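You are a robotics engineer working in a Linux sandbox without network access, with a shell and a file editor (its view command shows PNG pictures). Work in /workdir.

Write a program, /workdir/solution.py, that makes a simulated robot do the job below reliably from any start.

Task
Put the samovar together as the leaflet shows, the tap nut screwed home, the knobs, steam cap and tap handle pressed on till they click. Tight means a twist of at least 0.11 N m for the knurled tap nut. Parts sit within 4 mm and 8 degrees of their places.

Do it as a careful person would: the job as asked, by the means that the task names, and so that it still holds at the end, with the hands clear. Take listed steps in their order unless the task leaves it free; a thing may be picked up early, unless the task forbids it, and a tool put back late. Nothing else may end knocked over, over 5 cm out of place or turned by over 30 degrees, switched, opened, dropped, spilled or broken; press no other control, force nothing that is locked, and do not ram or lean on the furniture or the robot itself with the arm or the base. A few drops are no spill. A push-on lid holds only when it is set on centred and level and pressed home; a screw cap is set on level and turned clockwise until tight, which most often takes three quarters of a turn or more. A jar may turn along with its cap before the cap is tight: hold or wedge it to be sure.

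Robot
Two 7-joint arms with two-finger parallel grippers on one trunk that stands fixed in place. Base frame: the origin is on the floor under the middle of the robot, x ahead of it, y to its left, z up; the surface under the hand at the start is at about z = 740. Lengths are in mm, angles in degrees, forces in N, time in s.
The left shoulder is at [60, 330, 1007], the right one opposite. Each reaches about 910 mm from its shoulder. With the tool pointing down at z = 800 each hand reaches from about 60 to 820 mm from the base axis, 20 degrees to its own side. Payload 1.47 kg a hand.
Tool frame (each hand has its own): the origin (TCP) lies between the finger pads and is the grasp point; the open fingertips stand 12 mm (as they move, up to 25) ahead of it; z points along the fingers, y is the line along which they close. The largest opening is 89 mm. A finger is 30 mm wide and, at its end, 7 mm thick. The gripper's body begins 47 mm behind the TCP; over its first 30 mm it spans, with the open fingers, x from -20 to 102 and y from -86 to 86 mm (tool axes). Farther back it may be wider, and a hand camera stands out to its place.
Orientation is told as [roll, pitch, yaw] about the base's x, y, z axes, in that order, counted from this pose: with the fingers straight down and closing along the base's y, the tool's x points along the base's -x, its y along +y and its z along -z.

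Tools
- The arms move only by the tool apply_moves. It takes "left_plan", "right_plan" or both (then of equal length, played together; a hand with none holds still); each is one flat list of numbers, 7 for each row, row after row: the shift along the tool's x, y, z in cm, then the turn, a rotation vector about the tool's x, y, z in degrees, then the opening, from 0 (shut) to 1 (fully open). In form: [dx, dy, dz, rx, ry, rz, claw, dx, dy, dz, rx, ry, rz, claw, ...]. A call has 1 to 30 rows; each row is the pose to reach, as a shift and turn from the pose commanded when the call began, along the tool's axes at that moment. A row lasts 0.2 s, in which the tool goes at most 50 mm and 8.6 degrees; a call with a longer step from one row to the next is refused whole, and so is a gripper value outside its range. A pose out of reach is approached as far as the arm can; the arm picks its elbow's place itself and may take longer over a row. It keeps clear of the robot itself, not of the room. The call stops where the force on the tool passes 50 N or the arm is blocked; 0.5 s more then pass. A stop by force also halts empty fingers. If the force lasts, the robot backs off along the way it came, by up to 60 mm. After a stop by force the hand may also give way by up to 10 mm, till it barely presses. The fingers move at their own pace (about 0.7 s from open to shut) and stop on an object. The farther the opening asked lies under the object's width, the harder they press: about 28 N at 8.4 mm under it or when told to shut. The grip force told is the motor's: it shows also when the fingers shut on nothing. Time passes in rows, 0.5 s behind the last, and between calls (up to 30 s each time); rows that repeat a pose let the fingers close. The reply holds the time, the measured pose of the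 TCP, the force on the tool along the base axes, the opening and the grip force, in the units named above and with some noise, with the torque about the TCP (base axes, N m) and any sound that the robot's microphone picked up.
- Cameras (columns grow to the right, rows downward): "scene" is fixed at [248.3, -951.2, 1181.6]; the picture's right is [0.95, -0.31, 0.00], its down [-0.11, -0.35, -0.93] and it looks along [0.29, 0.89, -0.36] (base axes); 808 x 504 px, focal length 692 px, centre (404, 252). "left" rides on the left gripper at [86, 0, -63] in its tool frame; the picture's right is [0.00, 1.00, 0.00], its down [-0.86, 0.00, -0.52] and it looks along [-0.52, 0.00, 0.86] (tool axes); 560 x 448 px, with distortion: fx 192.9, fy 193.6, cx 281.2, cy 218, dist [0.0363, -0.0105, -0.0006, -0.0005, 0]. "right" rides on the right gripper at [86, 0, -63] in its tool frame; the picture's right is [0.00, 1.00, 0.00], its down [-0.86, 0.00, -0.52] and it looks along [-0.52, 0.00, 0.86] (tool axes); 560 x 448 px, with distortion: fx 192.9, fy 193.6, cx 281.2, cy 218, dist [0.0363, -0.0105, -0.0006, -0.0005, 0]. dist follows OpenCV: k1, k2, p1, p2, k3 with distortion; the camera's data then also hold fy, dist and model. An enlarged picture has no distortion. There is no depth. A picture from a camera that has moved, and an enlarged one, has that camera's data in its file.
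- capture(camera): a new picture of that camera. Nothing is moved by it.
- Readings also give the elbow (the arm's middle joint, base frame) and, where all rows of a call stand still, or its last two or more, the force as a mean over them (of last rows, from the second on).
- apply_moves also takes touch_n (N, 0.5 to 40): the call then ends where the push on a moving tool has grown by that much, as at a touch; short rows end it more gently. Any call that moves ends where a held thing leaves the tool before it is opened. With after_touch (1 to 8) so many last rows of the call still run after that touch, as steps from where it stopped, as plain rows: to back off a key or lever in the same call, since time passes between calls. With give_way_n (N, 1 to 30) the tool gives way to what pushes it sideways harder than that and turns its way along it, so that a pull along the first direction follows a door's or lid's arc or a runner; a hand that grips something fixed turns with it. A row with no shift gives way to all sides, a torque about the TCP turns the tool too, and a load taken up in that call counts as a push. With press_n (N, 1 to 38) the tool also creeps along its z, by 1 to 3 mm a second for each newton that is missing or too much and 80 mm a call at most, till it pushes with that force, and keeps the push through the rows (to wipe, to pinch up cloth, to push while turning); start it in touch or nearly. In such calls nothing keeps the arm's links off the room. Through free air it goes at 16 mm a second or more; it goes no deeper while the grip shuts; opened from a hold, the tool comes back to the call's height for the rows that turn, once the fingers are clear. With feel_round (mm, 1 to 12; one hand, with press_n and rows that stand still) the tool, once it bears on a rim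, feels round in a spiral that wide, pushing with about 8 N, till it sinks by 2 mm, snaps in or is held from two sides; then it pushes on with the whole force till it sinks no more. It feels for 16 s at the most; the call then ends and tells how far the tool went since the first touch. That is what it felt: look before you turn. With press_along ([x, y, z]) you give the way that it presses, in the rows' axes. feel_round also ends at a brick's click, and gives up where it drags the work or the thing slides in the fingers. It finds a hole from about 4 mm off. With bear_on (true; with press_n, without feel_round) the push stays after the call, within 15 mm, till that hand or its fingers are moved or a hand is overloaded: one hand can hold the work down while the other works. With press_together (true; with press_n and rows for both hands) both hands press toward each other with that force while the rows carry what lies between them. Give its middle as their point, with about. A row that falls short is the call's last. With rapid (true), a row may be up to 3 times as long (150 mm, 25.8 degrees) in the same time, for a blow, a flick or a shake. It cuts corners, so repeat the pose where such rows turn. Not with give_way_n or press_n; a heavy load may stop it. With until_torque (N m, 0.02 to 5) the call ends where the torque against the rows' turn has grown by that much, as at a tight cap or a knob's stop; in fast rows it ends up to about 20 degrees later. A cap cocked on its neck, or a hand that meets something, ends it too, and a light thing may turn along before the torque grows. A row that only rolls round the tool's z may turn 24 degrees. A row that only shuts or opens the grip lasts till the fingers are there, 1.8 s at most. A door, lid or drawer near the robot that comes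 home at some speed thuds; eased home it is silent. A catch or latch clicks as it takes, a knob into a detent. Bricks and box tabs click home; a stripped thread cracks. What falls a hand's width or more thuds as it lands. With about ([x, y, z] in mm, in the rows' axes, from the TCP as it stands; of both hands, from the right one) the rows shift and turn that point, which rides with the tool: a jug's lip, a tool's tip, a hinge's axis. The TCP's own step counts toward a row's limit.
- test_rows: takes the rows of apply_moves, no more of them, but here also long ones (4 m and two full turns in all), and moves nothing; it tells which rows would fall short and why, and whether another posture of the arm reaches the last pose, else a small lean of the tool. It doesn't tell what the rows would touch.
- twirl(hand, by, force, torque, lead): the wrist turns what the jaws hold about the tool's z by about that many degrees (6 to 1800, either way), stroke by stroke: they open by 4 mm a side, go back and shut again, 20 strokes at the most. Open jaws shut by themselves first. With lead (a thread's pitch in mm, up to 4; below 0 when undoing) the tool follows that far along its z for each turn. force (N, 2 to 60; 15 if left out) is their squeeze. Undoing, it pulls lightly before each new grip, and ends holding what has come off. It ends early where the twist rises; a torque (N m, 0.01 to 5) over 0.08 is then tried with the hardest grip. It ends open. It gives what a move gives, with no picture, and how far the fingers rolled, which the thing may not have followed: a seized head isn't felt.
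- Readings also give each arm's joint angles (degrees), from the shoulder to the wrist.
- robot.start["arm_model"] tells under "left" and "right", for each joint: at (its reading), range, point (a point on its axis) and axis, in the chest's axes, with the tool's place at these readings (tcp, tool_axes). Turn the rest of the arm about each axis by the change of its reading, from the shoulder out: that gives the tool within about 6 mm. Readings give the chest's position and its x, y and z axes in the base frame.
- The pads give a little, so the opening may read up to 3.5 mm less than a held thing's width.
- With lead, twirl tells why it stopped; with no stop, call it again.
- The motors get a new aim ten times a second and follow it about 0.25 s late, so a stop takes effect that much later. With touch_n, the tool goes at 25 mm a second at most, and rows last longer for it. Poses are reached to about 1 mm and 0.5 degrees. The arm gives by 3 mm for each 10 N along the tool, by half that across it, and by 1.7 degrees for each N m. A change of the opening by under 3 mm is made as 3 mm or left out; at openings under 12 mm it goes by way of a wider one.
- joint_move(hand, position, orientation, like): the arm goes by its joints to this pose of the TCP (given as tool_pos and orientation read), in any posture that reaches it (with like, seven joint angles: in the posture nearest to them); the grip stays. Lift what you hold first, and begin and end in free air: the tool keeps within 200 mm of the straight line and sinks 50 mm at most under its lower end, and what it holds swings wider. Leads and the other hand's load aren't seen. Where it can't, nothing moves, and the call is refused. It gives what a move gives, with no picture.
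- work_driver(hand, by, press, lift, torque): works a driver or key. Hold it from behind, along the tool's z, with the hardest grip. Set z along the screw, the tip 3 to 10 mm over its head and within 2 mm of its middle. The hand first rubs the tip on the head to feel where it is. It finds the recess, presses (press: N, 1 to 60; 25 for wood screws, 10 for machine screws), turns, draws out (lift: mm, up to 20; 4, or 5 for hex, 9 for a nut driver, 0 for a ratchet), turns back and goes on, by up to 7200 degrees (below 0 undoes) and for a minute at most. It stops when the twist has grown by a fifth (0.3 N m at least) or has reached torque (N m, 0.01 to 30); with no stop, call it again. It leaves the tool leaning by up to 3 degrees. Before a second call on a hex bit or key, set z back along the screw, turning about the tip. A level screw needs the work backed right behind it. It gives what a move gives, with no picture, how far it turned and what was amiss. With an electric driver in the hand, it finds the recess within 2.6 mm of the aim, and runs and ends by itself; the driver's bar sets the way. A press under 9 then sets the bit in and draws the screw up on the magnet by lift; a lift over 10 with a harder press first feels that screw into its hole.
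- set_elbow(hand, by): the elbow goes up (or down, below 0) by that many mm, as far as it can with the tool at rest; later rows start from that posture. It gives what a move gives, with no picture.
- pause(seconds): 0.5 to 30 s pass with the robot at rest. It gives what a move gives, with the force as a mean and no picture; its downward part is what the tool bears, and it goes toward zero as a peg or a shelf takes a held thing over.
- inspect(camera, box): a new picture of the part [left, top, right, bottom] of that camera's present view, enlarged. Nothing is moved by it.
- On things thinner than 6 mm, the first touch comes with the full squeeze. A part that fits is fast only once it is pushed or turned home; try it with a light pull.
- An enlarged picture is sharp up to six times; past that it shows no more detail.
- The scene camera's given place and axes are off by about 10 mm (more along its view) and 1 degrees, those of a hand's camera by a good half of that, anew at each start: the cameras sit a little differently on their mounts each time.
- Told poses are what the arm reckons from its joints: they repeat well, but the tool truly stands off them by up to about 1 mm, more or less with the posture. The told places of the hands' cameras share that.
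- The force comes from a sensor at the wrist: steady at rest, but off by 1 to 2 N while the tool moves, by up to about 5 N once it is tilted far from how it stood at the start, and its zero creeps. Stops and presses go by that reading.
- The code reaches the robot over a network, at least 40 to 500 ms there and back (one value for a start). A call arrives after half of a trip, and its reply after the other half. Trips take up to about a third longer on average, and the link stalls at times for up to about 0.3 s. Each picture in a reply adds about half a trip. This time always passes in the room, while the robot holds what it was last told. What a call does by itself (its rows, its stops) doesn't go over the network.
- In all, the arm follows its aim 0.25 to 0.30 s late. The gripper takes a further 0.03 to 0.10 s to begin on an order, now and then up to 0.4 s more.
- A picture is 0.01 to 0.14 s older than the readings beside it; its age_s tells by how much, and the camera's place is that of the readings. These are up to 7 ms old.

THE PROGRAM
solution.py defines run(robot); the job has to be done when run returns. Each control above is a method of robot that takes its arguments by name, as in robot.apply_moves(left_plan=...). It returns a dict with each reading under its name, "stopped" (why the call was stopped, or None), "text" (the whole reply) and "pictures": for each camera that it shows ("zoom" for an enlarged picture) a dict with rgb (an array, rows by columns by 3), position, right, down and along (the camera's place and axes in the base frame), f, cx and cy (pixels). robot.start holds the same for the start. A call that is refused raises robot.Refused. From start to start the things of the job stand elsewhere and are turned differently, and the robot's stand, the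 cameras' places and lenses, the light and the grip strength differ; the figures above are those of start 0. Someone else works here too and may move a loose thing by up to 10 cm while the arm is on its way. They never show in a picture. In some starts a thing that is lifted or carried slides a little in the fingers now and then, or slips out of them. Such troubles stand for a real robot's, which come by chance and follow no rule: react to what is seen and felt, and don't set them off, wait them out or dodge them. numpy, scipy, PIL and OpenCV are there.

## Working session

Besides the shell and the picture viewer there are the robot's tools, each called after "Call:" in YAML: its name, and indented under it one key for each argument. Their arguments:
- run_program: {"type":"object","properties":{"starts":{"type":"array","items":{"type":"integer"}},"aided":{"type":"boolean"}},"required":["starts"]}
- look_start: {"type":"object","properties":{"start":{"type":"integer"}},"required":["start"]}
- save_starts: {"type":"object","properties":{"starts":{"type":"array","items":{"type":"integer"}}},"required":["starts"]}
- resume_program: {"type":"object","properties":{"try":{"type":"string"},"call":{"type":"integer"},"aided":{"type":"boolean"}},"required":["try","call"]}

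Start 0 reads:
t: 0.0
left_tool_pos: [456.1, 81.5, 1027.3]
left_orientation: [0.1, -0.1, -0.1]
left_contact_force: [0.0, 0.0, 0.0]
left_wrist_torque: [0.0, 0.0, 0.0]
left_gripper_width: 88.8
left_grip_force: 0.0
left_joint angles: [28.8, -2.2, 3.3, 109.4, 0.0, 72.7, -148.0]
left_elbow: [94.9, 308.0, 1302.1]
right_tool_pos: [434.9, -278.4, 1036.1]
right_orientation: [0.0, 0.0, 0.0]
right_contact_force: [0.0, 0.0, 0.0]
right_wrist_torque: [0.0, 0.0, 0.0]
right_gripper_width: 88.8
right_grip_force: 0.1
right_joint angles: [87.0, -47.1, -56.2, 122.3, -37.5, 88.9, -137.6]
right_elbow: [92.9, -526.8, 1228.1]
chest position: [0.0, -0.0, 1007.0]
chest axes: [[1.0, -0.0002, 0.0], [0.0002, 1.0, 0.0], [0.0, 0.0, 1.0]]
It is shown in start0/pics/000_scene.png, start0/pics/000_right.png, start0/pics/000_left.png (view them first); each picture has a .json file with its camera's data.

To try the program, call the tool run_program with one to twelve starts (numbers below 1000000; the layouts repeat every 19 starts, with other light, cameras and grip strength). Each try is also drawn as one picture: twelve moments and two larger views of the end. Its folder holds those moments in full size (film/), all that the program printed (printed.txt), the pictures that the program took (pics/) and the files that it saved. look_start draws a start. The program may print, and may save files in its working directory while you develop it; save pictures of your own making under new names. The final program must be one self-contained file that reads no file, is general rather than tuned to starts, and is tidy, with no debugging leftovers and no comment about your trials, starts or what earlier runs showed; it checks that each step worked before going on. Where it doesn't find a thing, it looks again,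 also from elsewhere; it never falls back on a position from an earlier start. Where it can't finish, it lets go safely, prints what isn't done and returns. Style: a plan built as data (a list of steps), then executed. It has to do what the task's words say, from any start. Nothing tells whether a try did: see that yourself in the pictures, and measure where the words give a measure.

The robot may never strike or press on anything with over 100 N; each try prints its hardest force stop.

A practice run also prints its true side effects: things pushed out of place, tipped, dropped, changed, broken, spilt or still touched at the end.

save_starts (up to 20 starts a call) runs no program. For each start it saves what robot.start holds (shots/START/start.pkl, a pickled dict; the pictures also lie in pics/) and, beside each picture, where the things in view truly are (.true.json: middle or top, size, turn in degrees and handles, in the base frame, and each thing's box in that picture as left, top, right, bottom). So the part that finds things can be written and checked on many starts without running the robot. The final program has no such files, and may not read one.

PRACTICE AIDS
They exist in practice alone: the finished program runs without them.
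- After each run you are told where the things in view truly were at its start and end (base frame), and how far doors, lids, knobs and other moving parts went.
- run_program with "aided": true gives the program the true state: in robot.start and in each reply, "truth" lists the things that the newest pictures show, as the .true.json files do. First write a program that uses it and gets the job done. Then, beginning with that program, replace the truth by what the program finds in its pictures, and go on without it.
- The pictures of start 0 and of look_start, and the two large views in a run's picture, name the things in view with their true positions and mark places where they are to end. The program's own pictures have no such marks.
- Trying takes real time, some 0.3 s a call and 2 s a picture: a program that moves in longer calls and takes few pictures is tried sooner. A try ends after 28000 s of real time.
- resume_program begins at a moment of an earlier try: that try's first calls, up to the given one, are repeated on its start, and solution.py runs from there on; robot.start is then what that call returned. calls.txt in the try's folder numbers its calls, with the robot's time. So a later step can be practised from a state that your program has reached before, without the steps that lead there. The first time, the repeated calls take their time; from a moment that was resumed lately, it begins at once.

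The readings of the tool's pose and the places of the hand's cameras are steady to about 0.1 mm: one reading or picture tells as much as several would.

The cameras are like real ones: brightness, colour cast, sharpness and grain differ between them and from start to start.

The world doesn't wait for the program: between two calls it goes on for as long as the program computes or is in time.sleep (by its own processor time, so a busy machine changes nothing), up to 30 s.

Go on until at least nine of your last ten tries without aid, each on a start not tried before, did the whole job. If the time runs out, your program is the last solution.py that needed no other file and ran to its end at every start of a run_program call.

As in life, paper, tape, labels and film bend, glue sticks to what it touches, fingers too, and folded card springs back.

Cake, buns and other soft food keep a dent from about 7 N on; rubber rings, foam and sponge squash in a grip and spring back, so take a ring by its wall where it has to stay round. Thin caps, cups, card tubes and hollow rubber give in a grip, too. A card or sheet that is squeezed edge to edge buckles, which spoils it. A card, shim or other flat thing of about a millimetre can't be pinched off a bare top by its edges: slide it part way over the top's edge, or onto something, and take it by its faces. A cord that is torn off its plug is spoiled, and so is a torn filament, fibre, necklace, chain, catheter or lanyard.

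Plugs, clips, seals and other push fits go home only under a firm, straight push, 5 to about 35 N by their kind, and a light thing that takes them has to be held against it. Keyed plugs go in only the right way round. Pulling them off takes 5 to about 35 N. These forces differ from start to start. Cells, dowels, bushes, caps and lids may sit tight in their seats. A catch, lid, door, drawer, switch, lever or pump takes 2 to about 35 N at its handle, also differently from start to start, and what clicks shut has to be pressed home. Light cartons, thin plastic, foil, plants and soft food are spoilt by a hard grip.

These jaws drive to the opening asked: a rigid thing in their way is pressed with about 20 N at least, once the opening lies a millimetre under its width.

```bash
cd /workdir; ls -laR . | head -60; for f in start0/pics/*.json; do echo $f; cat $f; echo; done
```

```text
.:
total 16
drwxr-xr-x  4 agent agent 4096 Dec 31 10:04 .
drwxr-xr-x 22 root  root  4096 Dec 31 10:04 ..
drwxr-xr-x  2 agent agent 4096 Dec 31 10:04 pics
drwxr-xr-x  3 agent agent 4096 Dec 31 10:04 start0

./pics:
total 8
drwxr-xr-x 2 agent agent 4096 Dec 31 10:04 .
drwxr-xr-x 4 agent agent 4096 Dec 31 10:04 ..

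./start0:
total 12
drwxr-xr-x 3 agent agent 4096 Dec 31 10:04 .
drwxr-xr-x 4 agent agent 4096 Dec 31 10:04 ..
drwxr-xr-x 2 agent agent 4096 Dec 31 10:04 pics

./start0/pics:
total 1356
drwxr-xr-x 2 agent agent   4096 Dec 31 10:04 .
drwxr-xr-x 3 agent agent   4096 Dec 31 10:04 ..
-rw-r--r-- 1 agent agent    272 Jan  1  1970 000_left.json
-rw-r--r-- 1 agent agent 341633 Jan  1  1970 000_left.png
-rw-r--r-- 1 agent agent    275 Jan  1  1970 000_right.json
-rw-r--r-- 1 agent agent 366414 Jan  1  1970 000_right.png
-rw-r--r-- 1 agent agent    196 Jan  1  1970 000_scene.json
-rw-r--r-- 1 agent agent 651774 Jan  1  1970 000_scene.png
start0/pics/000_left.json
{"position": [370.1, 81.7, 1091.0], "right": [0.0022, 1.0, 0.0019], "down": [0.8543, -0.0028, 0.5198], "along": [0.5199, 0.0005, -0.8543], "f": 192.9, "cx": 281.2, "cy": 218.0, "fy": 193.6, "dist": [0.0363, -0.0105, -0.0006, -0.0005, 0], "model": "radial", "age_s": 0.026}
start0/pics/000_right.json
{"position": [348.5, -279.0, 1099.6], "right": [0.0007, 1.0, 0.0002], "down": [0.8553, -0.0006, 0.5183], "along": [0.5183, -0.0002, -0.8553], "f": 192.9, "cx": 281.2, "cy": 218.0, "fy": 193.6, "dist": [0.0363, -0.0105, -0.0006, -0.0005, 0], "model": "radial", "age_s": 0.042}
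start0/pics/000_scene.json
{"position": [248.3, -951.2, 1181.6], "right": [0.9519, -0.3063, 0.0], "down": [-0.1115, -0.3465, -0.9314], "along": [0.2853, 0.8866, -0.364], "f": 692.4, "cx": 404.0, "cy": 252.0, "age_s": 0.046}
```

View /workdir/start0/pics/000_scene.png

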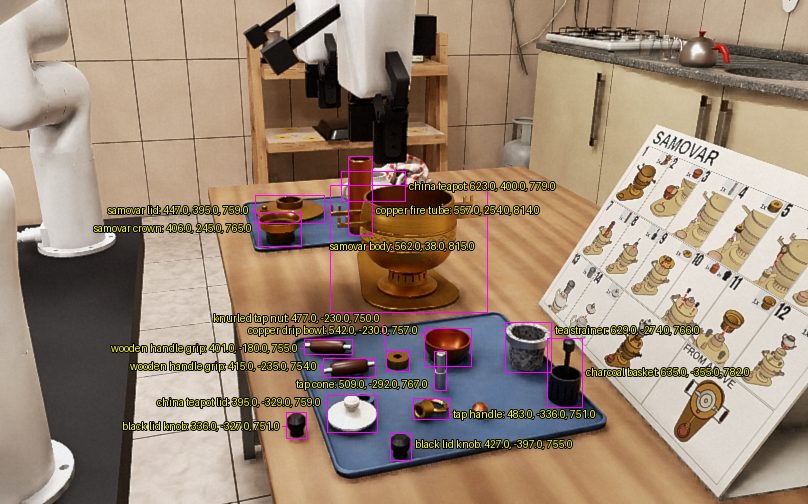

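View /workdir/start0/pics/000_right.png

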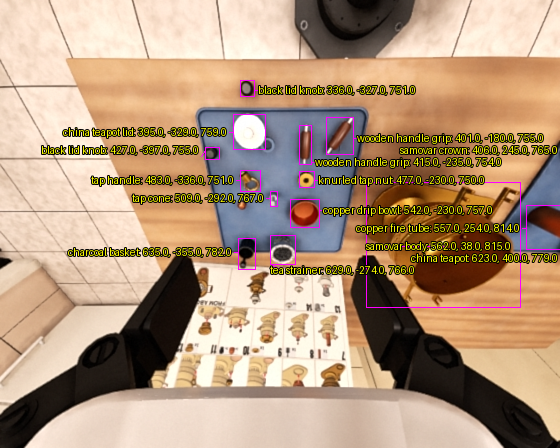

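View /workdir/start0/pics/000_left.png

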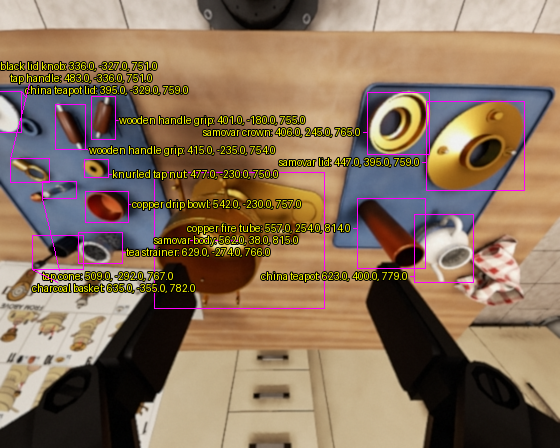

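Call:
save_starts:
  starts: [0,1,2,3,4,5,6,7,8,9,10,11,12,13,14,15,16,17,18]

```text
shots/0: start.pkl, pics/000_scene.true.json, pics/000_right.true.json, pics/000_left.true.json
shots/1: start.pkl, pics/000_scene.true.json, pics/000_right.true.json, pics/000_left.true.json
shots/2: start.pkl, pics/000_scene.true.json, pics/000_right.true.json, pics/000_left.true.json
shots/3: start.pkl, pics/000_scene.true.json, pics/000_right.true.json, pics/000_left.true.json
shots/4: start.pkl, pics/000_scene.true.json, pics/000_right.true.json, pics/000_left.true.json
shots/5: start.pkl, pics/000_scene.true.json, pics/000_right.true.json, pics/000_left.true.json
shots/6: start.pkl, pics/000_scene.true.json, pics/000_right.true.json, pics/000_left.true.json
shots/7: start.pkl, pics/000_scene.true.json, pics/000_right.true.json, pics/000_left.true.json
shots/8: start.pkl, pics/000_scene.true.json, pics/000_right.true.json, pics/000_left.true.json
shots/9: start.pkl, pics/000_scene.true.json, pics/000_right.true.json, pics/000_left.true.json
shots/10: start.pkl, pics/000_scene.true.json, pics/000_right.true.json, pics/000_left.true.json
shots/11: start.pkl, pics/000_scene.true.json, pics/000_right.true.json, pics/000_left.true.json
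shots/12: start.pkl, pics/000_scene.true.json, pics/000_right.true.json, pics/000_left.true.json
shots/13: start.pkl, pics/000_scene.true.json, pics/000_right.true.json, pics/000_left.true.json
shots/14: start.pkl, pics/000_scene.true.json, pics/000_right.true.json, pics/000_left.true.json
shots/15: start.pkl, pics/000_scene.true.json, pics/000_right.true.json, pics/000_left.true.json
shots/16: start.pkl, pics/000_scene.true.json, pics/000_right.true.json, pics/000_left.true.json
shots/17: start.pkl, pics/000_scene.true.json, pics/000_right.true.json, pics/000_left.true.json
shots/18: start.pkl, pics/000_scene.true.json, pics/000_right.true.json, pics/000_left.true.json
```

```bash
cd /workdir; nproc; free -g; python3 -c "import cv2, scipy, numpy; print(cv2.__version__, scipy.__version__, numpy.__version__)"; python3 --version; pip list 2>/dev/null | head -50; ls shots/0 shots/0/pics; cat shots/0/pics/*scene.true.json
```

```text
2
               total        used        free      shared  buff/cache   available
Mem:               3           0           3           0           0           3
Swap:              0           0           0
4.12.0 1.16.1 2.3.5
Python 3.13.15
shots/0:
pics
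start.pkl

shots/0/pics:
000_left.json
000_left.png
000_left.true.json
000_right.json
000_right.png
000_right.true.json
000_scene.json
000_scene.png
000_scene.true.json
{"time_s": 0.0, "things": [{"name": "samovar body", "centre": [562.0, 38.0, 815.0], "size": [224.0, 257.0, 150.0], "yaw": 178.0, "tilt": 0, "foot_top_z": [740.0, 890.0], "box": [330, 185, 487, 312]}, {"name": "copper drip bowl", "centre": [542.0, -230.0, 757.0], "size": [58.0, 58.0, 27.0], "yaw": -90.0, "tilt": 0, "foot_top_z": [744.0, 771.0], "box": [424, 328, 471, 366]}, {"name": "tap cone", "centre": [509.0, -292.0, 767.0], "size": [13.0, 13.0, 46.0], "yaw": 15.0, "tilt": 0, "foot_top_z": [744.0, 790.0], "box": [434, 351, 446, 390]}, {"name": "wooden handle grip", "centre": [401.0, -180.0, 755.0], "size": [18.0, 62.0, 18.0], "yaw": -120.0, "tilt": 24, "foot_top_z": [740.0, 770.0], "box": [304, 339, 352, 354]}, {"name": "wooden handle grip", "centre": [415.0, -235.0, 754.0], "size": [18.0, 62.0, 18.0], "yaw": -90.0, "tilt": 0, "foot_top_z": [745.0, 763.0], "box": [323, 358, 375, 377]}, {"name": "copper fire tube", "centre": [557.0, 254.0, 814.0], "size": [42.0, 42.0, 140.0], "yaw": -29.0, "tilt": 0, "foot_top_z": [744.0, 884.0], "box": [348, 156, 372, 235]}, {"name": "charcoal basket", "centre": [635.0, -355.0, 782.0], "size": [36.0, 35.0, 76.0], "yaw": 36.0, "tilt": 0, "foot_top_z": [744.0, 820.0], "box": [547, 338, 582, 407]}, {"name": "samovar lid", "centre": [447.0, 395.0, 759.0], "size": [136.0, 136.0, 30.0], "yaw": -91.0, "tilt": 0, "foot_top_z": [744.0, 774.0], "box": [255, 195, 324, 223]}, {"name": "samovar crown", "centre": [406.0, 245.0, 765.0], "size": [76.0, 76.0, 42.0], "yaw": -117.0, "tilt": 0, "foot_top_z": [744.0, 786.0], "box": [258, 212, 301, 246]}, {"name": "china teapot", "centre": [623.0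, 400.0, 779.0], "size": [145.0, 87.0, 70.0], "yaw": 7.0, "tilt": 0, "foot_top_z": [744.0, 814.0], "box": [341, 171, 405, 201]}, {"name": "tea strainer", "centre": [629.0, -274.0, 766.0], "size": [53.0, 53.0, 45.0], "yaw": -177.0, "tilt": 0, "foot_top_z": [744.0, 789.0], "box": [505, 322, 551, 372]}, {"name": "china teapot lid", "centre": [395.0, -329.0, 759.0], "size": [52.0, 52.0, 30.0], "yaw": 94.0, "tilt": 1, "foot_top_z": [744.0, 775.0], "box": [327, 395, 377, 432]}, {"name": "knurled tap nut", "centre": [477.0, -230.0, 750.0], "size": [27.0, 27.0, 12.0], "yaw": -115.0, "tilt": 0, "foot_top_z": [744.0, 756.0], "box": [386, 351, 409, 371]}, {"name": "tap handle", "centre": [483.0, -336.0, 751.0], "size": [33.0, 17.0, 43.0], "yaw": 119.0, "tilt": 103, "foot_top_z": [738.0, 764.0], "box": [413, 398, 449, 419]}, {"name": "black lid knob", "centre": [336.0, -327.0, 751.0], "size": [20.0, 20.0, 22.0], "yaw": 75.0, "tilt": 0, "foot_top_z": [740.0, 762.0], "box": [286, 412, 306, 438]}, {"name": "black lid knob", "centre": [427.0, -397.0, 755.0], "size": [20.0, 20.0, 22.0], "yaw": 29.0, "tilt": 0, "foot_top_z": [744.0, 766.0], "box": [390, 433, 411, 460]}]}
```

```bash
cd /workdir; cat > t.py <<'E'
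import json,pickle
for s in range(19):
    T={}
    for c in ['scene','left','right']:
        d=json.load(open(f'shots/{s}/pics/000_{c}.true.json'))
        for t in d['things']:
            T[(t['name'],tuple(t['centre']))]=t
        ex=[k for k in d if k not in('things','time_s')]
        if ex: print(ex)
    print('==',s)
    for k,t in sorted(T.items()):
        print('  ',t['name'],t['centre'],t['size'],t['yaw'],t['tilt'],t['foot_top_z'],{k:v for k,v in t.items() if k not in('name','centre','size','yaw','tilt','foot_top_z','box')} or '')
    if s==3: break
d=pickle.load(open('shots/0/start.pkl','rb'))
for k,v in d.items():
    if k!='pictures': print(k,v)
print({k:(v if k!='rgb' else v.shape) for k,v in d['pictures']['left'].items()})
E
python3 t.py
```

```text
== 0
   black lid knob [336.0, -327.0, 751.0] [20.0, 20.0, 22.0] 75.0 0 [740.0, 762.0] 
   black lid knob [427.0, -397.0, 755.0] [20.0, 20.0, 22.0] 29.0 0 [744.0, 766.0] 
   charcoal basket [635.0, -355.0, 782.0] [36.0, 35.0, 76.0] 36.0 0 [744.0, 820.0] 
   china teapot [623.0, 400.0, 779.0] [145.0, 87.0, 70.0] 7.0 0 [744.0, 814.0] 
   china teapot lid [395.0, -329.0, 759.0] [52.0, 52.0, 30.0] 94.0 1 [744.0, 775.0] 
   copper drip bowl [542.0, -230.0, 757.0] [58.0, 58.0, 27.0] -90.0 0 [744.0, 771.0] 
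   copper fire tube [557.0, 254.0, 814.0] [42.0, 42.0, 140.0] -29.0 0 [744.0, 884.0] 
   knurled tap nut [477.0, -230.0, 750.0] [27.0, 27.0, 12.0] -115.0 0 [744.0, 756.0] 
   samovar body [562.0, 38.0, 815.0] [224.0, 257.0, 150.0] 178.0 0 [740.0, 890.0] 
   samovar crown [406.0, 245.0, 765.0] [76.0, 76.0, 42.0] -117.0 0 [744.0, 786.0] 
   samovar lid [447.0, 395.0, 759.0] [136.0, 136.0, 30.0] -91.0 0 [744.0, 774.0] 
   tap cone [509.0, -292.0, 767.0] [13.0, 13.0, 46.0] 15.0 0 [744.0, 790.0] 
   tap handle [483.0, -336.0, 751.0] [33.0, 17.0, 43.0] 119.0 103 [738.0, 764.0] 
   tea strainer [629.0, -274.0, 766.0] [53.0, 53.0, 45.0] -177.0 0 [744.0, 789.0] 
   wooden handle grip [401.0, -180.0, 755.0] [18.0, 62.0, 18.0] -120.0 24 [740.0, 770.0] 
   wooden handle grip [415.0, -235.0, 754.0] [18.0, 62.0, 18.0] -90.0 0 [745.0, 763.0] 
== 1
   black lid knob [250.0, -278.0, 751.0] [20.0, 20.0, 22.0] -16.0 0 [740.0, 762.0] 
   black lid knob [306.0, -329.0, 755.0] [20.0, 20.0, 22.0] -53.0 0 [744.0, 766.0] 
   charcoal basket [487.0, -213.0, 782.0] [36.0, 35.0, 76.0] 88.0 0 [744.0, 820.0] 
   china teapot [512.0, 333.0, 779.0] [145.0, 87.0, 70.0] -87.0 0 [744.0, 814.0] 
   china teapot lid [516.0, -392.0, 759.0] [52.0, 52.0, 30.0] 79.0 0 [744.0, 774.0] 
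   copper drip bowl [442.0, -280.0, 757.0] [58.0, 58.0, 27.0] -90.0 0 [744.0, 771.0] 
   copper fire tube [529.0, 204.0, 814.0] [42.0, 42.0, 140.0] -87.0 0 [744.0, 884.0] 
   knurled tap nut [338.0, -407.0, 750.0] [27.0, 27.0, 12.0] -149.0 0 [744.0, 756.0] 
   samovar body [380.0, -29.0, 815.0] [224.0, 257.0, 150.0] -98.0 0 [740.0, 890.0] 
   samovar crown [401.0, 203.0, 765.0] [76.0, 76.0, 42.0] 137.0 0 [744.0, 786.0] 
   samovar lid [365.0, 336.0, 759.0] [136.0, 136.0, 30.0] -87.0 0 [744.0, 774.0] 
   tap cone [346.0, -335.0, 767.0] [13.0, 13.0, 46.0] -47.0 0 [744.0, 790.0] 
   tap handle [410.0, -423.0, 751.0] [33.0, 17.0, 43.0] -11.0 103 [738.0, 764.0] 
   tea strainer [505.0, -320.0, 766.0] [53.0, 53.0, 45.0] -90.0 0 [744.0, 789.0] 
   wooden handle grip [245.0, -462.0, 749.0] [18.0, 62.0, 18.0] 171.0 0 [740.0, 758.0] 
   wooden handle grip [425.0, -350.0, 753.0] [18.0, 62.0, 18.0] 85.0 0 [744.0, 762.0] 
== 2
   black lid knob [417.0, -241.0, 755.0] [20.0, 20.0, 22.0] -19.0 0 [744.0, 766.0] 
   black lid knob [417.0, -136.0, 755.0] [20.0, 20.0, 22.0] 156.0 0 [744.0, 766.0] 
   charcoal basket [516.0, -116.0, 782.0] [36.0, 35.0, 76.0] -157.0 0 [744.0, 820.0] 
   china teapot [557.0, 431.0, 779.0] [145.0, 87.0, 70.0] -89.0 0 [744.0, 814.0] 
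   china teapot lid [527.0, -310.0, 759.0] [52.0, 52.0, 30.0] 150.0 0 [744.0, 774.0] 
   copper drip bowl [492.0, -180.0, 757.0] [58.0, 58.0, 27.0] -90.0 0 [744.0, 771.0] 
   copper fire tube [569.0, 302.0, 814.0] [42.0, 42.0, 140.0] -89.0 0 [744.0, 884.0] 
   knurled tap nut [353.0, -326.0, 750.0] [27.0, 27.0, 12.0] 34.0 0 [744.0, 756.0] 
   samovar body [437.0, 95.0, 815.0] [224.0, 257.0, 150.0] -98.0 0 [740.0, 890.0] 
   samovar crown [448.0, 300.0, 765.0] [76.0, 76.0, 42.0] 7.0 0 [744.0, 786.0] 
   samovar lid [410.0, 440.0, 759.0] [136.0, 136.0, 30.0] -89.0 0 [744.0, 774.0] 
   tap cone [384.0, -251.0, 767.0] [13.0, 13.0, 46.0] -170.0 0 [744.0, 790.0] 
   tap handle [420.0, -355.0, 752.0] [33.0, 17.0, 43.0] 24.0 92 [743.0, 762.0] 
   tea strainer [555.0, -220.0, 766.0] [53.0, 53.0, 45.0] -90.0 0 [744.0, 789.0] 
   wooden handle grip [264.0, -162.0, 749.0] [18.0, 62.0, 18.0] 24.0 124 [736.0, 761.0] 
   wooden handle grip [365.0, -185.0, 754.0] [18.0, 62.0, 18.0] -90.0 0 [745.0, 763.0] 
== 3
   black lid knob [483.0, -181.0, 755.0] [20.0, 20.0, 22.0] -89.0 0 [744.0, 766.0] 
   black lid knob [502.0, -401.0, 755.0] [20.0, 20.0, 22.0] 138.0 0 [744.0, 766.0] 
   charcoal basket [608.0, -184.0, 782.0] [36.0, 35.0, 76.0] -89.0 0 [744.0, 820.0] 
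   china teapot [623.0, 413.0, 779.0] [145.0, 87.0, 70.0] 177.0 0 [744.0, 814.0] 
   china teapot lid [629.0, -387.0, 759.0] [52.0, 52.0, 30.0] 5.0 0 [744.0, 774.0] 
   copper drip bowl [538.0, -295.0, 757.0] [58.0, 58.0, 27.0] -172.0 0 [744.0, 771.0] 
   copper fire tube [556.0, 232.0, 814.0] [42.0, 42.0, 140.0] 52.0 0 [744.0, 884.0] 
   knurled tap nut [434.0, -355.0, 750.0] [27.0, 27.0, 12.0] -122.0 0 [744.0, 756.0] 
   samovar body [509.0, 28.0, 815.0] [224.0, 257.0, 150.0] -95.0 0 [740.0, 890.0] 
   samovar crown [457.0, 238.0, 765.0] [76.0, 76.0, 42.0] 81.0 0 [744.0, 786.0] 
   samovar lid [461.0, 395.0, 759.0] [136.0, 136.0, 30.0] -93.0 0 [744.0, 774.0] 
   tap cone [570.0, -356.0, 767.0] [13.0, 13.0, 46.0] 132.0 0 [744.0, 790.0] 
   tap handle [450.0, -401.0, 751.0] [33.0, 17.0, 43.0] -88.0 99 [736.0, 766.0] 
   tea strainer [610.0, -269.0, 766.0] [53.0, 53.0, 45.0] -89.0 0 [744.0, 789.0] 
   wooden handle grip [418.0, -183.0, 754.0] [18.0, 62.0, 18.0] -89.0 0 [745.0, 763.0] 
   wooden handle grip [419.0, -282.0, 753.0] [18.0, 62.0, 18.0] -97.0 172 [743.0, 763.0] 
stopped None
text t: 0.0
left_tool_pos: [456.1, 81.5, 1027.3]
left_orientation: [0.1, -0.1, -0.1]
left_contact_force: [0.0, 0.0, 0.0]
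left_wrist_torque: [0.0, 0.0, 0.0]
left_gripper_width: 88.8
left_grip_force: 0.0
left_joint angles: [28.8, -2.2, 3.3, 109.4, 0.0, 72.7, -148.0]
left_elbow: [94.9, 308.0, 1302.1]
right_tool_pos: [434.9, -278.4, 1036.1]
right_orientation: [0.0, 0.0, 0.0]
right_contact_force: [0.0, 0.0, 0.0]
right_wrist_torque: [0.0, 0.0, 0.0]
right_gripper_width: 88.8
right_grip_force: 0.1
right_joint angles: [87.0, -47.1, -56.2, 122.3, -37.5, 88.9, -137.6]
right_elbow: [92.9, -526.8, 1228.1]
chest position: [0.0, -0.0, 1007.0]
chest axes: [[1.0, -0.0002, 0.0], [0.0002, 1.0, 0.0], [0.0, 0.0, 1.0]]
t 0.0
left_tool_pos [456.1, 81.5, 1027.3]
left_orientation [0.1, -0.1, -0.1]
left_contact_force [0.0, 0.0, 0.0]
left_wrist_torque [0.0, 0.0, 0.0]
left_gripper_width 88.8
left_grip_force 0.0
left_joint angles [28.8, -2.2, 3.3, 109.4, 0.0, 72.7, -148.0]
left_elbow [94.9, 308.0, 1302.1]
right_tool_pos [434.9, -278.4, 1036.1]
right_orientation [0.0, 0.0, 0.0]
right_contact_force [0.0, 0.0, 0.0]
right_wrist_torque [0.0, 0.0, 0.0]
right_gripper_width 88.8
right_grip_force 0.1
right_joint angles [87.0, -47.1, -56.2, 122.3, -37.5, 88.9, -137.6]
right_elbow [92.9, -526.8, 1228.1]
chest position [0.0, -0.0, 1007.0]
chest axes [[1.0, -0.0002, 0.0], [0.0002, 1.0, 0.0], [0.0, 0.0, 1.0]]
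arm_model {'left': {'at': [28.8, -2.19, 3.29, 109.44, 0.0, 72.73, -148.01], 'range': [[-175.0, 175.0], [-116.0, 118.0], [-175.0, 175.0], [-3.0, 181.0], [-175.0, 175.0], [-95.0, 178.0], [-175.0, 175.0]], 'point': [[60.0, 330.0, 0.0], [60.0, 330.0, 0.0], [50.2, 335.4, 292.8], [94.6, 307.5, 294.8], [391.3, 121.6, 267.2], [391.3, 121.6, 267.2], [455.8, 81.4, 170.3]], 'axis': [[0.0, 0.0, -1.0], [0.4817, 0.8763, 0.0], [0.0335, -0.0184, -0.9993], [0.5312, 0.8473, 0.0022], [-0.8095, 0.5067, 0.2966], [0.5311, 0.8473, 0.0021], [-0.0014, -0.0016, 1.0]], 'slides': [False, False, False, False, False, False, False], 'tcp': [456.0, 81.7, 20.5], 'tool_axes': [[-1.0, 0.0017, -0.0014], [0.0017, 1.0, 0.0016], [0.0014, 0.0016, -1.0]]}, 'right': {'at': [87.02, -47.08, -56.18, 122.29, -37.47, 88.92, -137.59], 'range': [[-175.0, 175.0], [-116.0, 118.0], [-175.0, 175.0], [-3.0, 181.0], [-175.0, 175.0], [-95.0, 178.0], [-175.0, 175.0]], 'point': [[60.0, -330.0, 0.0], [60.0, -330.0, 0.0], [48.8, -544.3, 199.5], [93.4, -526.7, 220.9], [379.0, -329.8, 275.8], [379.0, -329.8, 275.8], [435.1, -278.6, 178.8]], 'axis': [[0.0, 0.0, 1.0], [-0.9986, 0.052, 0.0], [-0.0381, -0.7313, 0.6809], [-0.5264, 0.5939, 0.6084], [0.7383, 0.6742, -0.0193], [-0.6743, 0.7385, 0.0003], [-0.0005, -0.0001, -1.0]], 'slides': [False, False, False, False, False, False, False], 'tcp': [435.0, -278.6, 29.0], 'tool_axes': [[-1.0, 0.0003, 0.0005], [0.0003, 1.0, -0.0001], [-0.0005, -0.0001, -1.0]]}}
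{'position': array([ 370.1,   81.7, 1091. ]), 'right': array([0.0022, 1.    , 0.0019]), 'down': array([ 0.8543, -0.0028,  0.5198]), 'along': array([ 5.199e-01,  5.000e-04, -8.543e-01]), 'f': 192.9, 'cx': 281.2, 'cy': 218.0, 'fy': 193.6, 'dist': array([ 0.0363, -0.0105, -0.0006, -0.0005,  0.    ]), 'model': 'radial', 'age_s': 0.026, 'rgb': (448, 560, 3)}
```

```bash
cd /workdir; mkdir -p v; cat > t.py <<'E'
from PIL import Image
W=Image.new('RGB',(4*500,5*312))
for s in range(19):
    W.paste(Image.open(f'shots/{s}/pics/000_scene.png').resize((500,312)),(s%4*500,s//4*312))
W.save('v/a.jpg',quality=90)
E
python3 t.py
```

```text
(no output)
```

View /workdir/v/a.jpg

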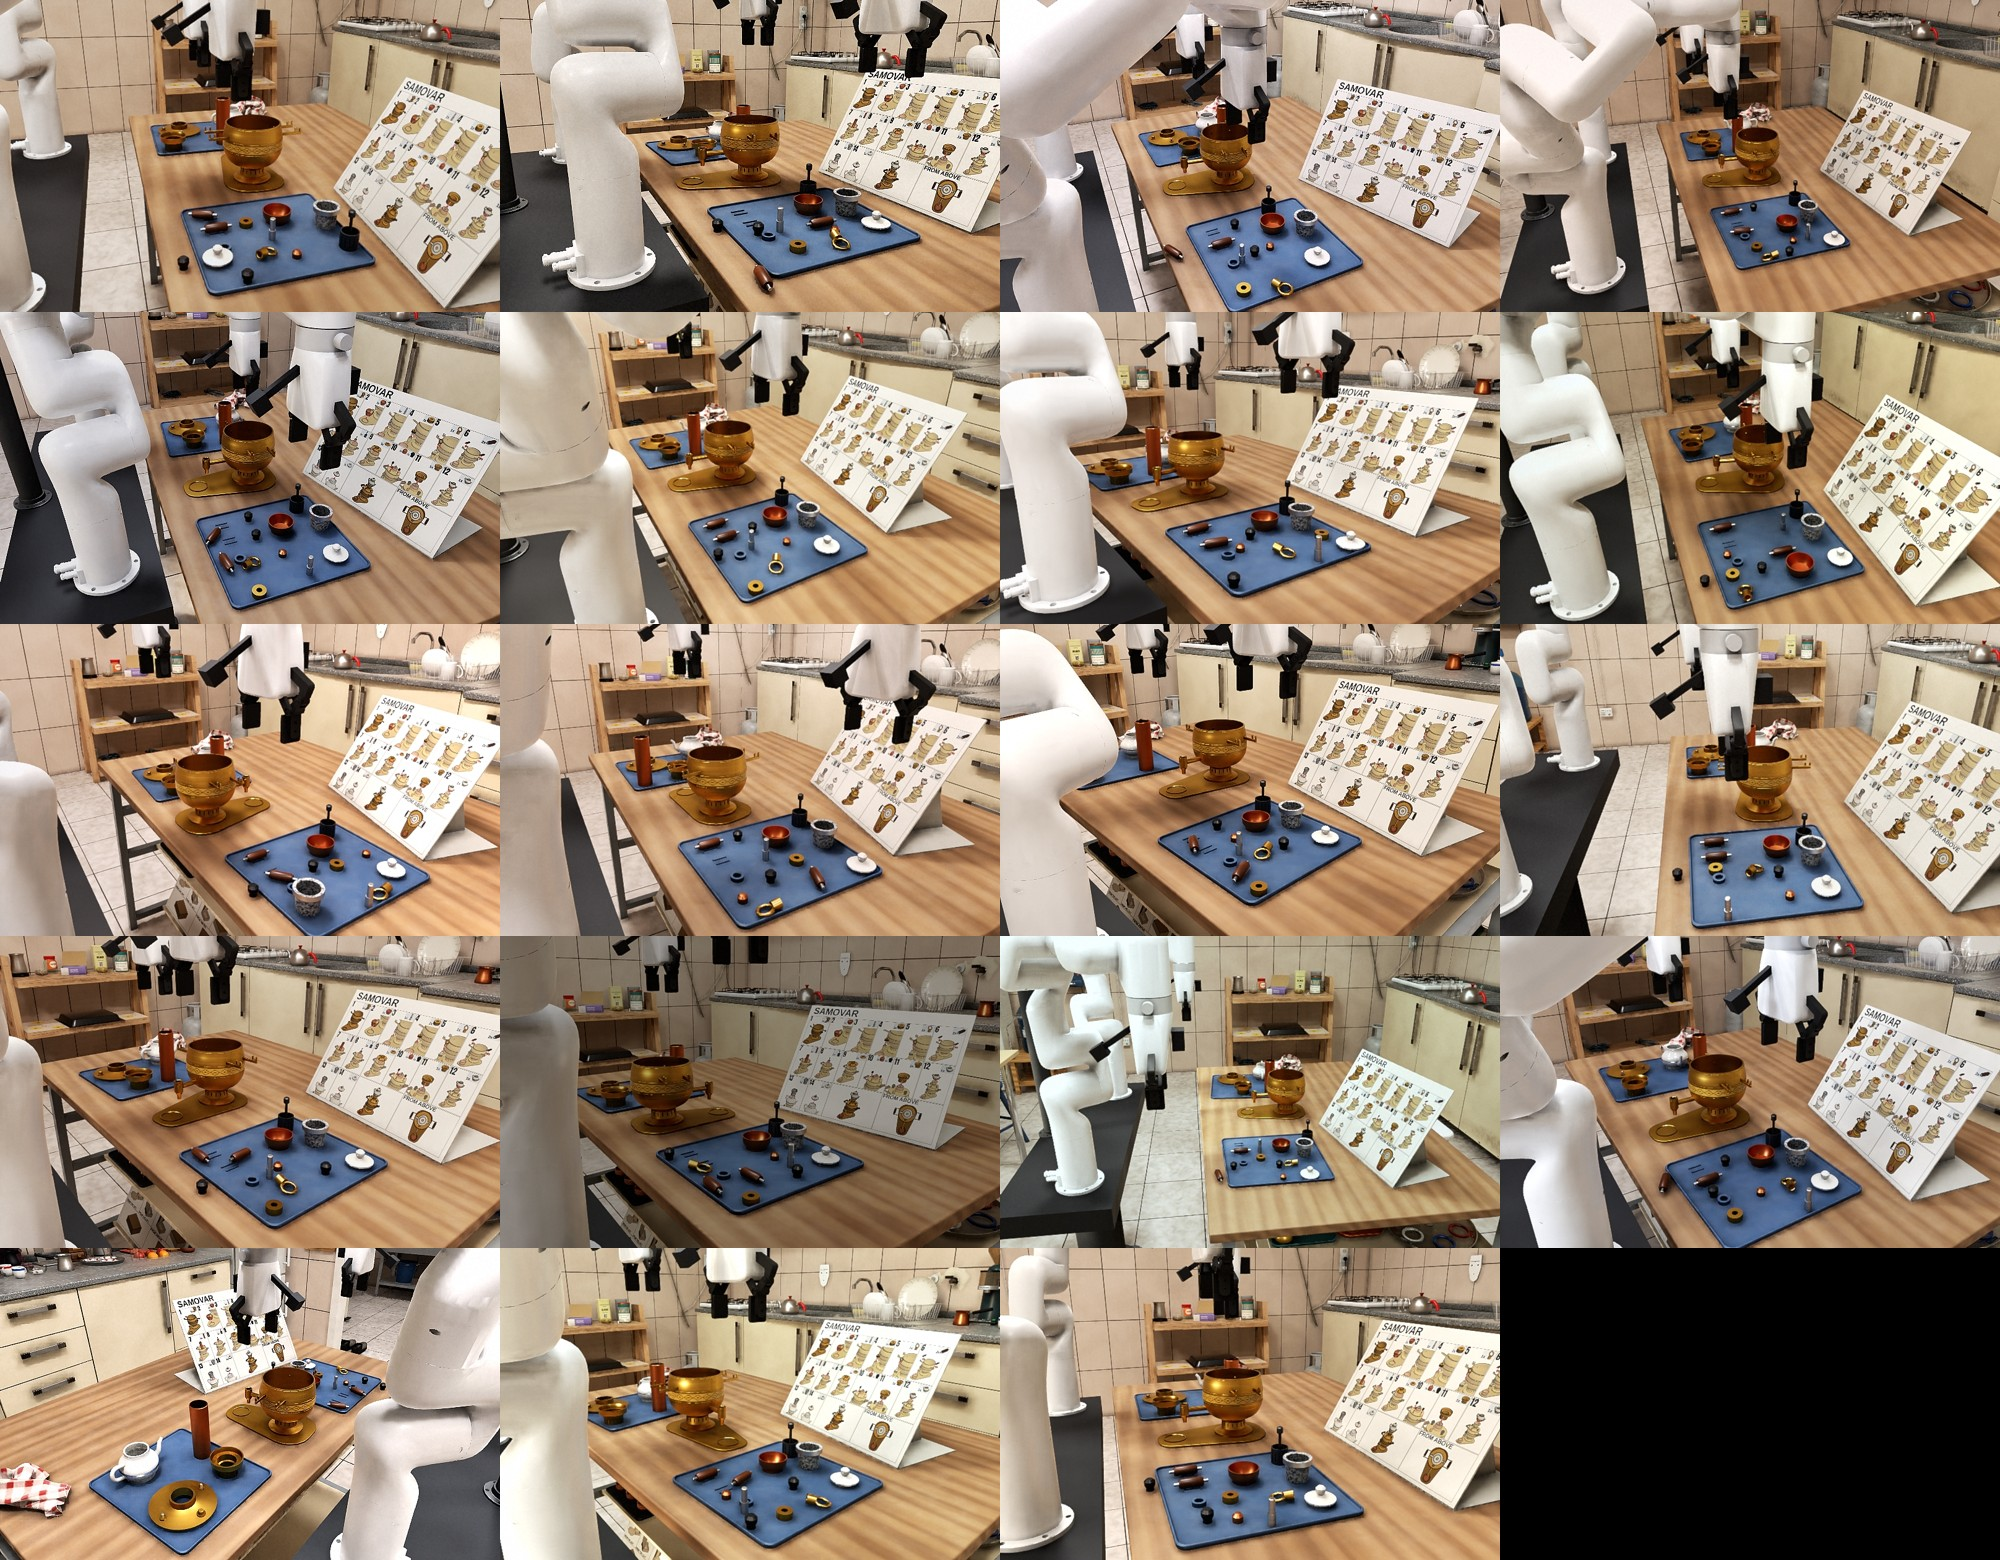

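```bash
cd /workdir; cat > solution.py <<'E'
import numpy as np, time
from PIL import Image
def run(robot):
    print([a for a in dir(robot) if not a.startswith('_')])
    print(robot.start.get('truth'))
    for i,b in enumerate([[490,110,650,210],[640,120,800,220],[470,160,630,260],[620,170,780,270],[450,210,610,310],[580,230,740,330]]):
        t=time.time()
        r=robot.inspect(camera='scene',box=b)
        p=r['pictures']['zoom']
        print(time.time()-t,{k:(v if k!='rgb' else v.shape) for k,v in p.items()})
        print(r['text'])
E
```

```text
(no output)
```

Call:
run_program:
  starts: [13]
  aided: true

```text
start 13: the program ran to its end; ended at 1 s after 6 calls; force stops 0; side effects: none; picture: runs/002_start13/film.png
truly, at the start (base frame, mm): samovar body middle [462.0, 75.0, 815.0], turned 82.0 degrees; copper drip bowl middle [488.0, -175.0, 757.0], turned -90.0 degrees; tap cone middle [482.0, -283.0, 767.0], turned 9.0 degrees; wooden handle grip middle [321.0, -273.0, 753.0], turned -6.0 degrees; wooden handle grip middle [393.0, -282.0, 753.0], turned 5.0 degrees; copper fire tube middle [565.0, 308.0, 814.0], turned -175.0 degrees; charcoal basket middle [569.0, -141.0, 782.0], turned 146.0 degrees; samovar lid middle [399.0, 417.0, 759.0], turned -87.0 degrees; samovar crown middle [365.0, 282.0, 765.0], turned 168.0 degrees; china teapot middle [576.0, 396.0, 779.0], turned 3.0 degrees; tea strainer middle [551.0, -215.0, 766.0], turned -90.0 degrees; china teapot lid middle [552.0, -305.0, 759.0], turned -90.0 degrees; knurled tap nut middle [348.0, -342.0, 750.0], turned -123.0 degrees; tap handle middle [343.0, -200.0, 751.0], turned 40.0 degrees; black lid knob middle [320.0, -123.0, 755.0], turned 72.0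 degrees; black lid knob middle [466.0, -319.0, 755.0], turned 15.0 degrees
truly, at the end (base frame, mm): samovar body middle [462.0, 75.0, 815.0], turned 82.0 degrees; copper drip bowl middle [488.0, -175.0, 757.0], turned -90.0 degrees; tap cone middle [482.0, -283.0, 767.0], turned 9.0 degrees; wooden handle grip middle [321.0, -273.0, 753.0], turned -6.0 degrees; wooden handle grip middle [393.0, -282.0, 753.0], turned 5.0 degrees; copper fire tube middle [565.0, 308.0, 814.0], turned -175.0 degrees; charcoal basket middle [569.0, -141.0, 782.0], turned 146.0 degrees; samovar lid middle [399.0, 417.0, 759.0], turned -87.0 degrees; samovar crown middle [365.0, 282.0, 765.0], turned 168.0 degrees; china teapot middle [576.0, 396.0, 779.0], turned 3.0 degrees; tea strainer middle [551.0, -215.0, 766.0], turned -90.0 degrees; china teapot lid middle [552.0, -305.0, 759.0], turned -90.0 degrees; knurled tap nut middle [348.0, -342.0, 750.0], turned -123.0 degrees; tap handle middle [343.0, -200.0, 751.0], turned 40.0 degrees; black lid knob middle [320.0, -123.0, 755.0], turned 72.0 degrees; black lid knob middle [466.0, -319.0, 755.0], turned 15.0 degrees
led tap nut', 'centre': [348.0, -342.0, 750.0], 'size': [27.0, 27.0, 12.0], 'yaw': -123.0, 'tilt': 0, 'foot_top_z': [744.0, 756.0]}, {'name': 'tap handle', 'centre': [343.0, -200.0, 751.0], 'size': [33.0, 17.0, 43.0], 'yaw': 40.0, 'tilt': 103, 'foot_top_z': [738.0, 764.0]}, {'name': 'black lid knob', 'centre': [320.0, -123.0, 755.0], 'size': [20.0, 20.0, 22.0], 'yaw': 72.0, 'tilt': 0, 'foot_top_z': [744.0, 766.0]}, {'name': 'black lid knob', 'centre': [466.0, -319.0, 755.0], 'size': [20.0, 20.0, 22.0], 'yaw': 15.0, 'tilt': 0, 'foot_top_z': [744.0, 766.0]}]
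0.6793251037597656 {'position': array([ -12.9, -811.4, 1091.6]), 'right': array([ 0.7979, -0.6028,  0.    ]), 'down': array([-0.1496, -0.198 , -0.9687]), 'along': array([ 0.5839,  0.7729, -0.2482]), 'f': 3489.5, 'cx': -432.6, 'cy': 715.7, 'age_s': 0.04, 'rgb': (504, 808, 3)}
5.04 times; it has an f, cx and cy of its own
0.5677394866943359 {'position': array([ -12.9, -811.4, 1091.6]), 'right': array([ 0.7979, -0.6028,  0.    ]), 'down': array([-0.1496, -0.198 , -0.9687]), 'along': array([ 0.5839,  0.7729, -0.2482]), 'f': 3489.5, 'cx': -1188.6, 'cy': 665.3, 'age_s': 0.04, 'rgb': (504, 808, 3)}
5.04 times; it has an f, cx and cy of its own
0.551415205001831 {'position': array([ -12.9, -811.4, 1091.6]), 'right': array([ 0.7979, -0.6028,  0.    ]), 'down': array([-0.1496, -0.198 , -0.9687]), 'along': array([ 0.5839,  0.7729, -0.2482]), 'f': 3489.5, 'cx': -331.8, 'cy': 463.7, 'age_s': 0.016, 'rgb': (504, 808, 3)}
5.04 times; it has an f, cx and cy of its own
0.7665777206420898 {'position': array([ -12.9, -811.4, 1091.6]), 'right': array([ 0.7979, -0.6028,  0.    ]), 'down': array([-0.1496, -0.198 , -0.9687]), 'along': array([ 0.5839,  0.7729, -0.2482]), 'f': 3489.5, 'cx': -1087.8, 'cy': 413.3, 'age_s': 0.026, 'rgb': (504, 808, 3)}
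5.04 times; it has an f, cx and cy of its own
0.6361367702484131 {'position': array([ -12.9, -811.4, 1091.6]), 'right': array([ 0.7979, -0.6028,  0.    ]), 'down': array([-0.1496, -0.198 , -0.9687]), 'along': array([ 0.5839,  0.7729, -0.2482]), 'f': 3489.5, 'cx': -231.0, 'cy': 211.7, 'age_s': 0.026, 'rgb': (504, 808, 3)}
5.04 times; it has an f, cx and cy of its own
0.5754406452178955 {'position': array([ -12.9, -811.4, 1091.6]), 'right': array([ 0.7979, -0.6028,  0.    ]), 'down': array([-0.1496, -0.198 , -0.9687]), 'along': array([ 0.5839,  0.7729, -0.2482]), 'f': 3489.5, 'cx': -886.2, 'cy': 110.9, 'age_s': 0.026, 'rgb': (504, 808, 3)}
5.04 times; it has an f, cx and cy of its own
```

```bash
cd /workdir; ls -R runs/002_start13; head -c 600 runs/002_start13/printed.txt; cat runs/002_start13/calls.txt; cat > m.py <<'E'
import sys
from PIL import Image
# m.py out cols width files...
out,cols,w=sys.argv[1],int(sys.argv[2]),int(sys.argv[3]); fs=sys.argv[4:]
ims=[Image.open(f).convert('RGB') for f in fs]
ims=[i.resize((w,int(i.height*w/i.width)),Image.LANCZOS) for i in ims]
h=max(i.height for i in ims); rows=(len(ims)+cols-1)//cols
W=Image.new('RGB',(cols*w,rows*h))
for k,i in enumerate(ims): W.paste(i,(k%cols*w,k//cols*h))
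W.save(out,quality=92)
E
python3 m.py v/a.jpg 2 808 runs/002_start13/pics/*zoom*.png
```

```text
runs/002_start13:
calls.txt
film
film.png
pics
printed.txt
solution.py

runs/002_start13/film:
00_0s.png
01_0s.png
02_0s.png
03_0s.png
04_0s.png
05_0s.png
06_1s.png
07_1s.png
08_1s.png
09_1s.png
10_1s.png
11_1s.png

runs/002_start13/pics:
000_left.json
000_left.png
000_right.json
000_right.png
000_scene.json
000_scene.png
001_zoom.json
001_zoom.png
002_zoom.json
002_zoom.png
003_zoom.json
003_zoom.png
004_zoom.json
004_zoom.png
005_zoom.json
005_zoom.png
006_zoom.json
006_zoom.png
['Refused', 'start']
[{'name': 'samovar body', 'centre': [462.0, 75.0, 815.0], 'size': [224.0, 257.0, 150.0], 'yaw': 82.0, 'tilt': 0, 'foot_top_z': [740.0, 890.0]}, {'name': 'copper drip bowl', 'centre': [488.0, -175.0, 757.0], 'size': [58.0, 58.0, 27.0], 'yaw': -90.0, 'tilt': 0, 'foot_top_z': [744.0, 771.0]}, {'name': 'tap cone', 'centre': [482.0, -283.0, 767.0], 'size': [13.0, 13.0, 46.0], 'yaw': 9.0, 'tilt': 0, 'foot_top_z': [744.0, 790.0]}, {'name': 'wooden handle grip', 'centre': [321.0, -273.0, 753.0], 'size': [18.0, 62.0, 18.0], 'yaw': -6.0, 'tilt': 0, 'foot_top_z': [744.0, 762.0]}, {'n1 0.1 s inspect
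2 0.2 s inspect
3 0.3 s inspect
4 0.4 s inspect
5 0.5 s inspect
6 0.6 s inspect
```

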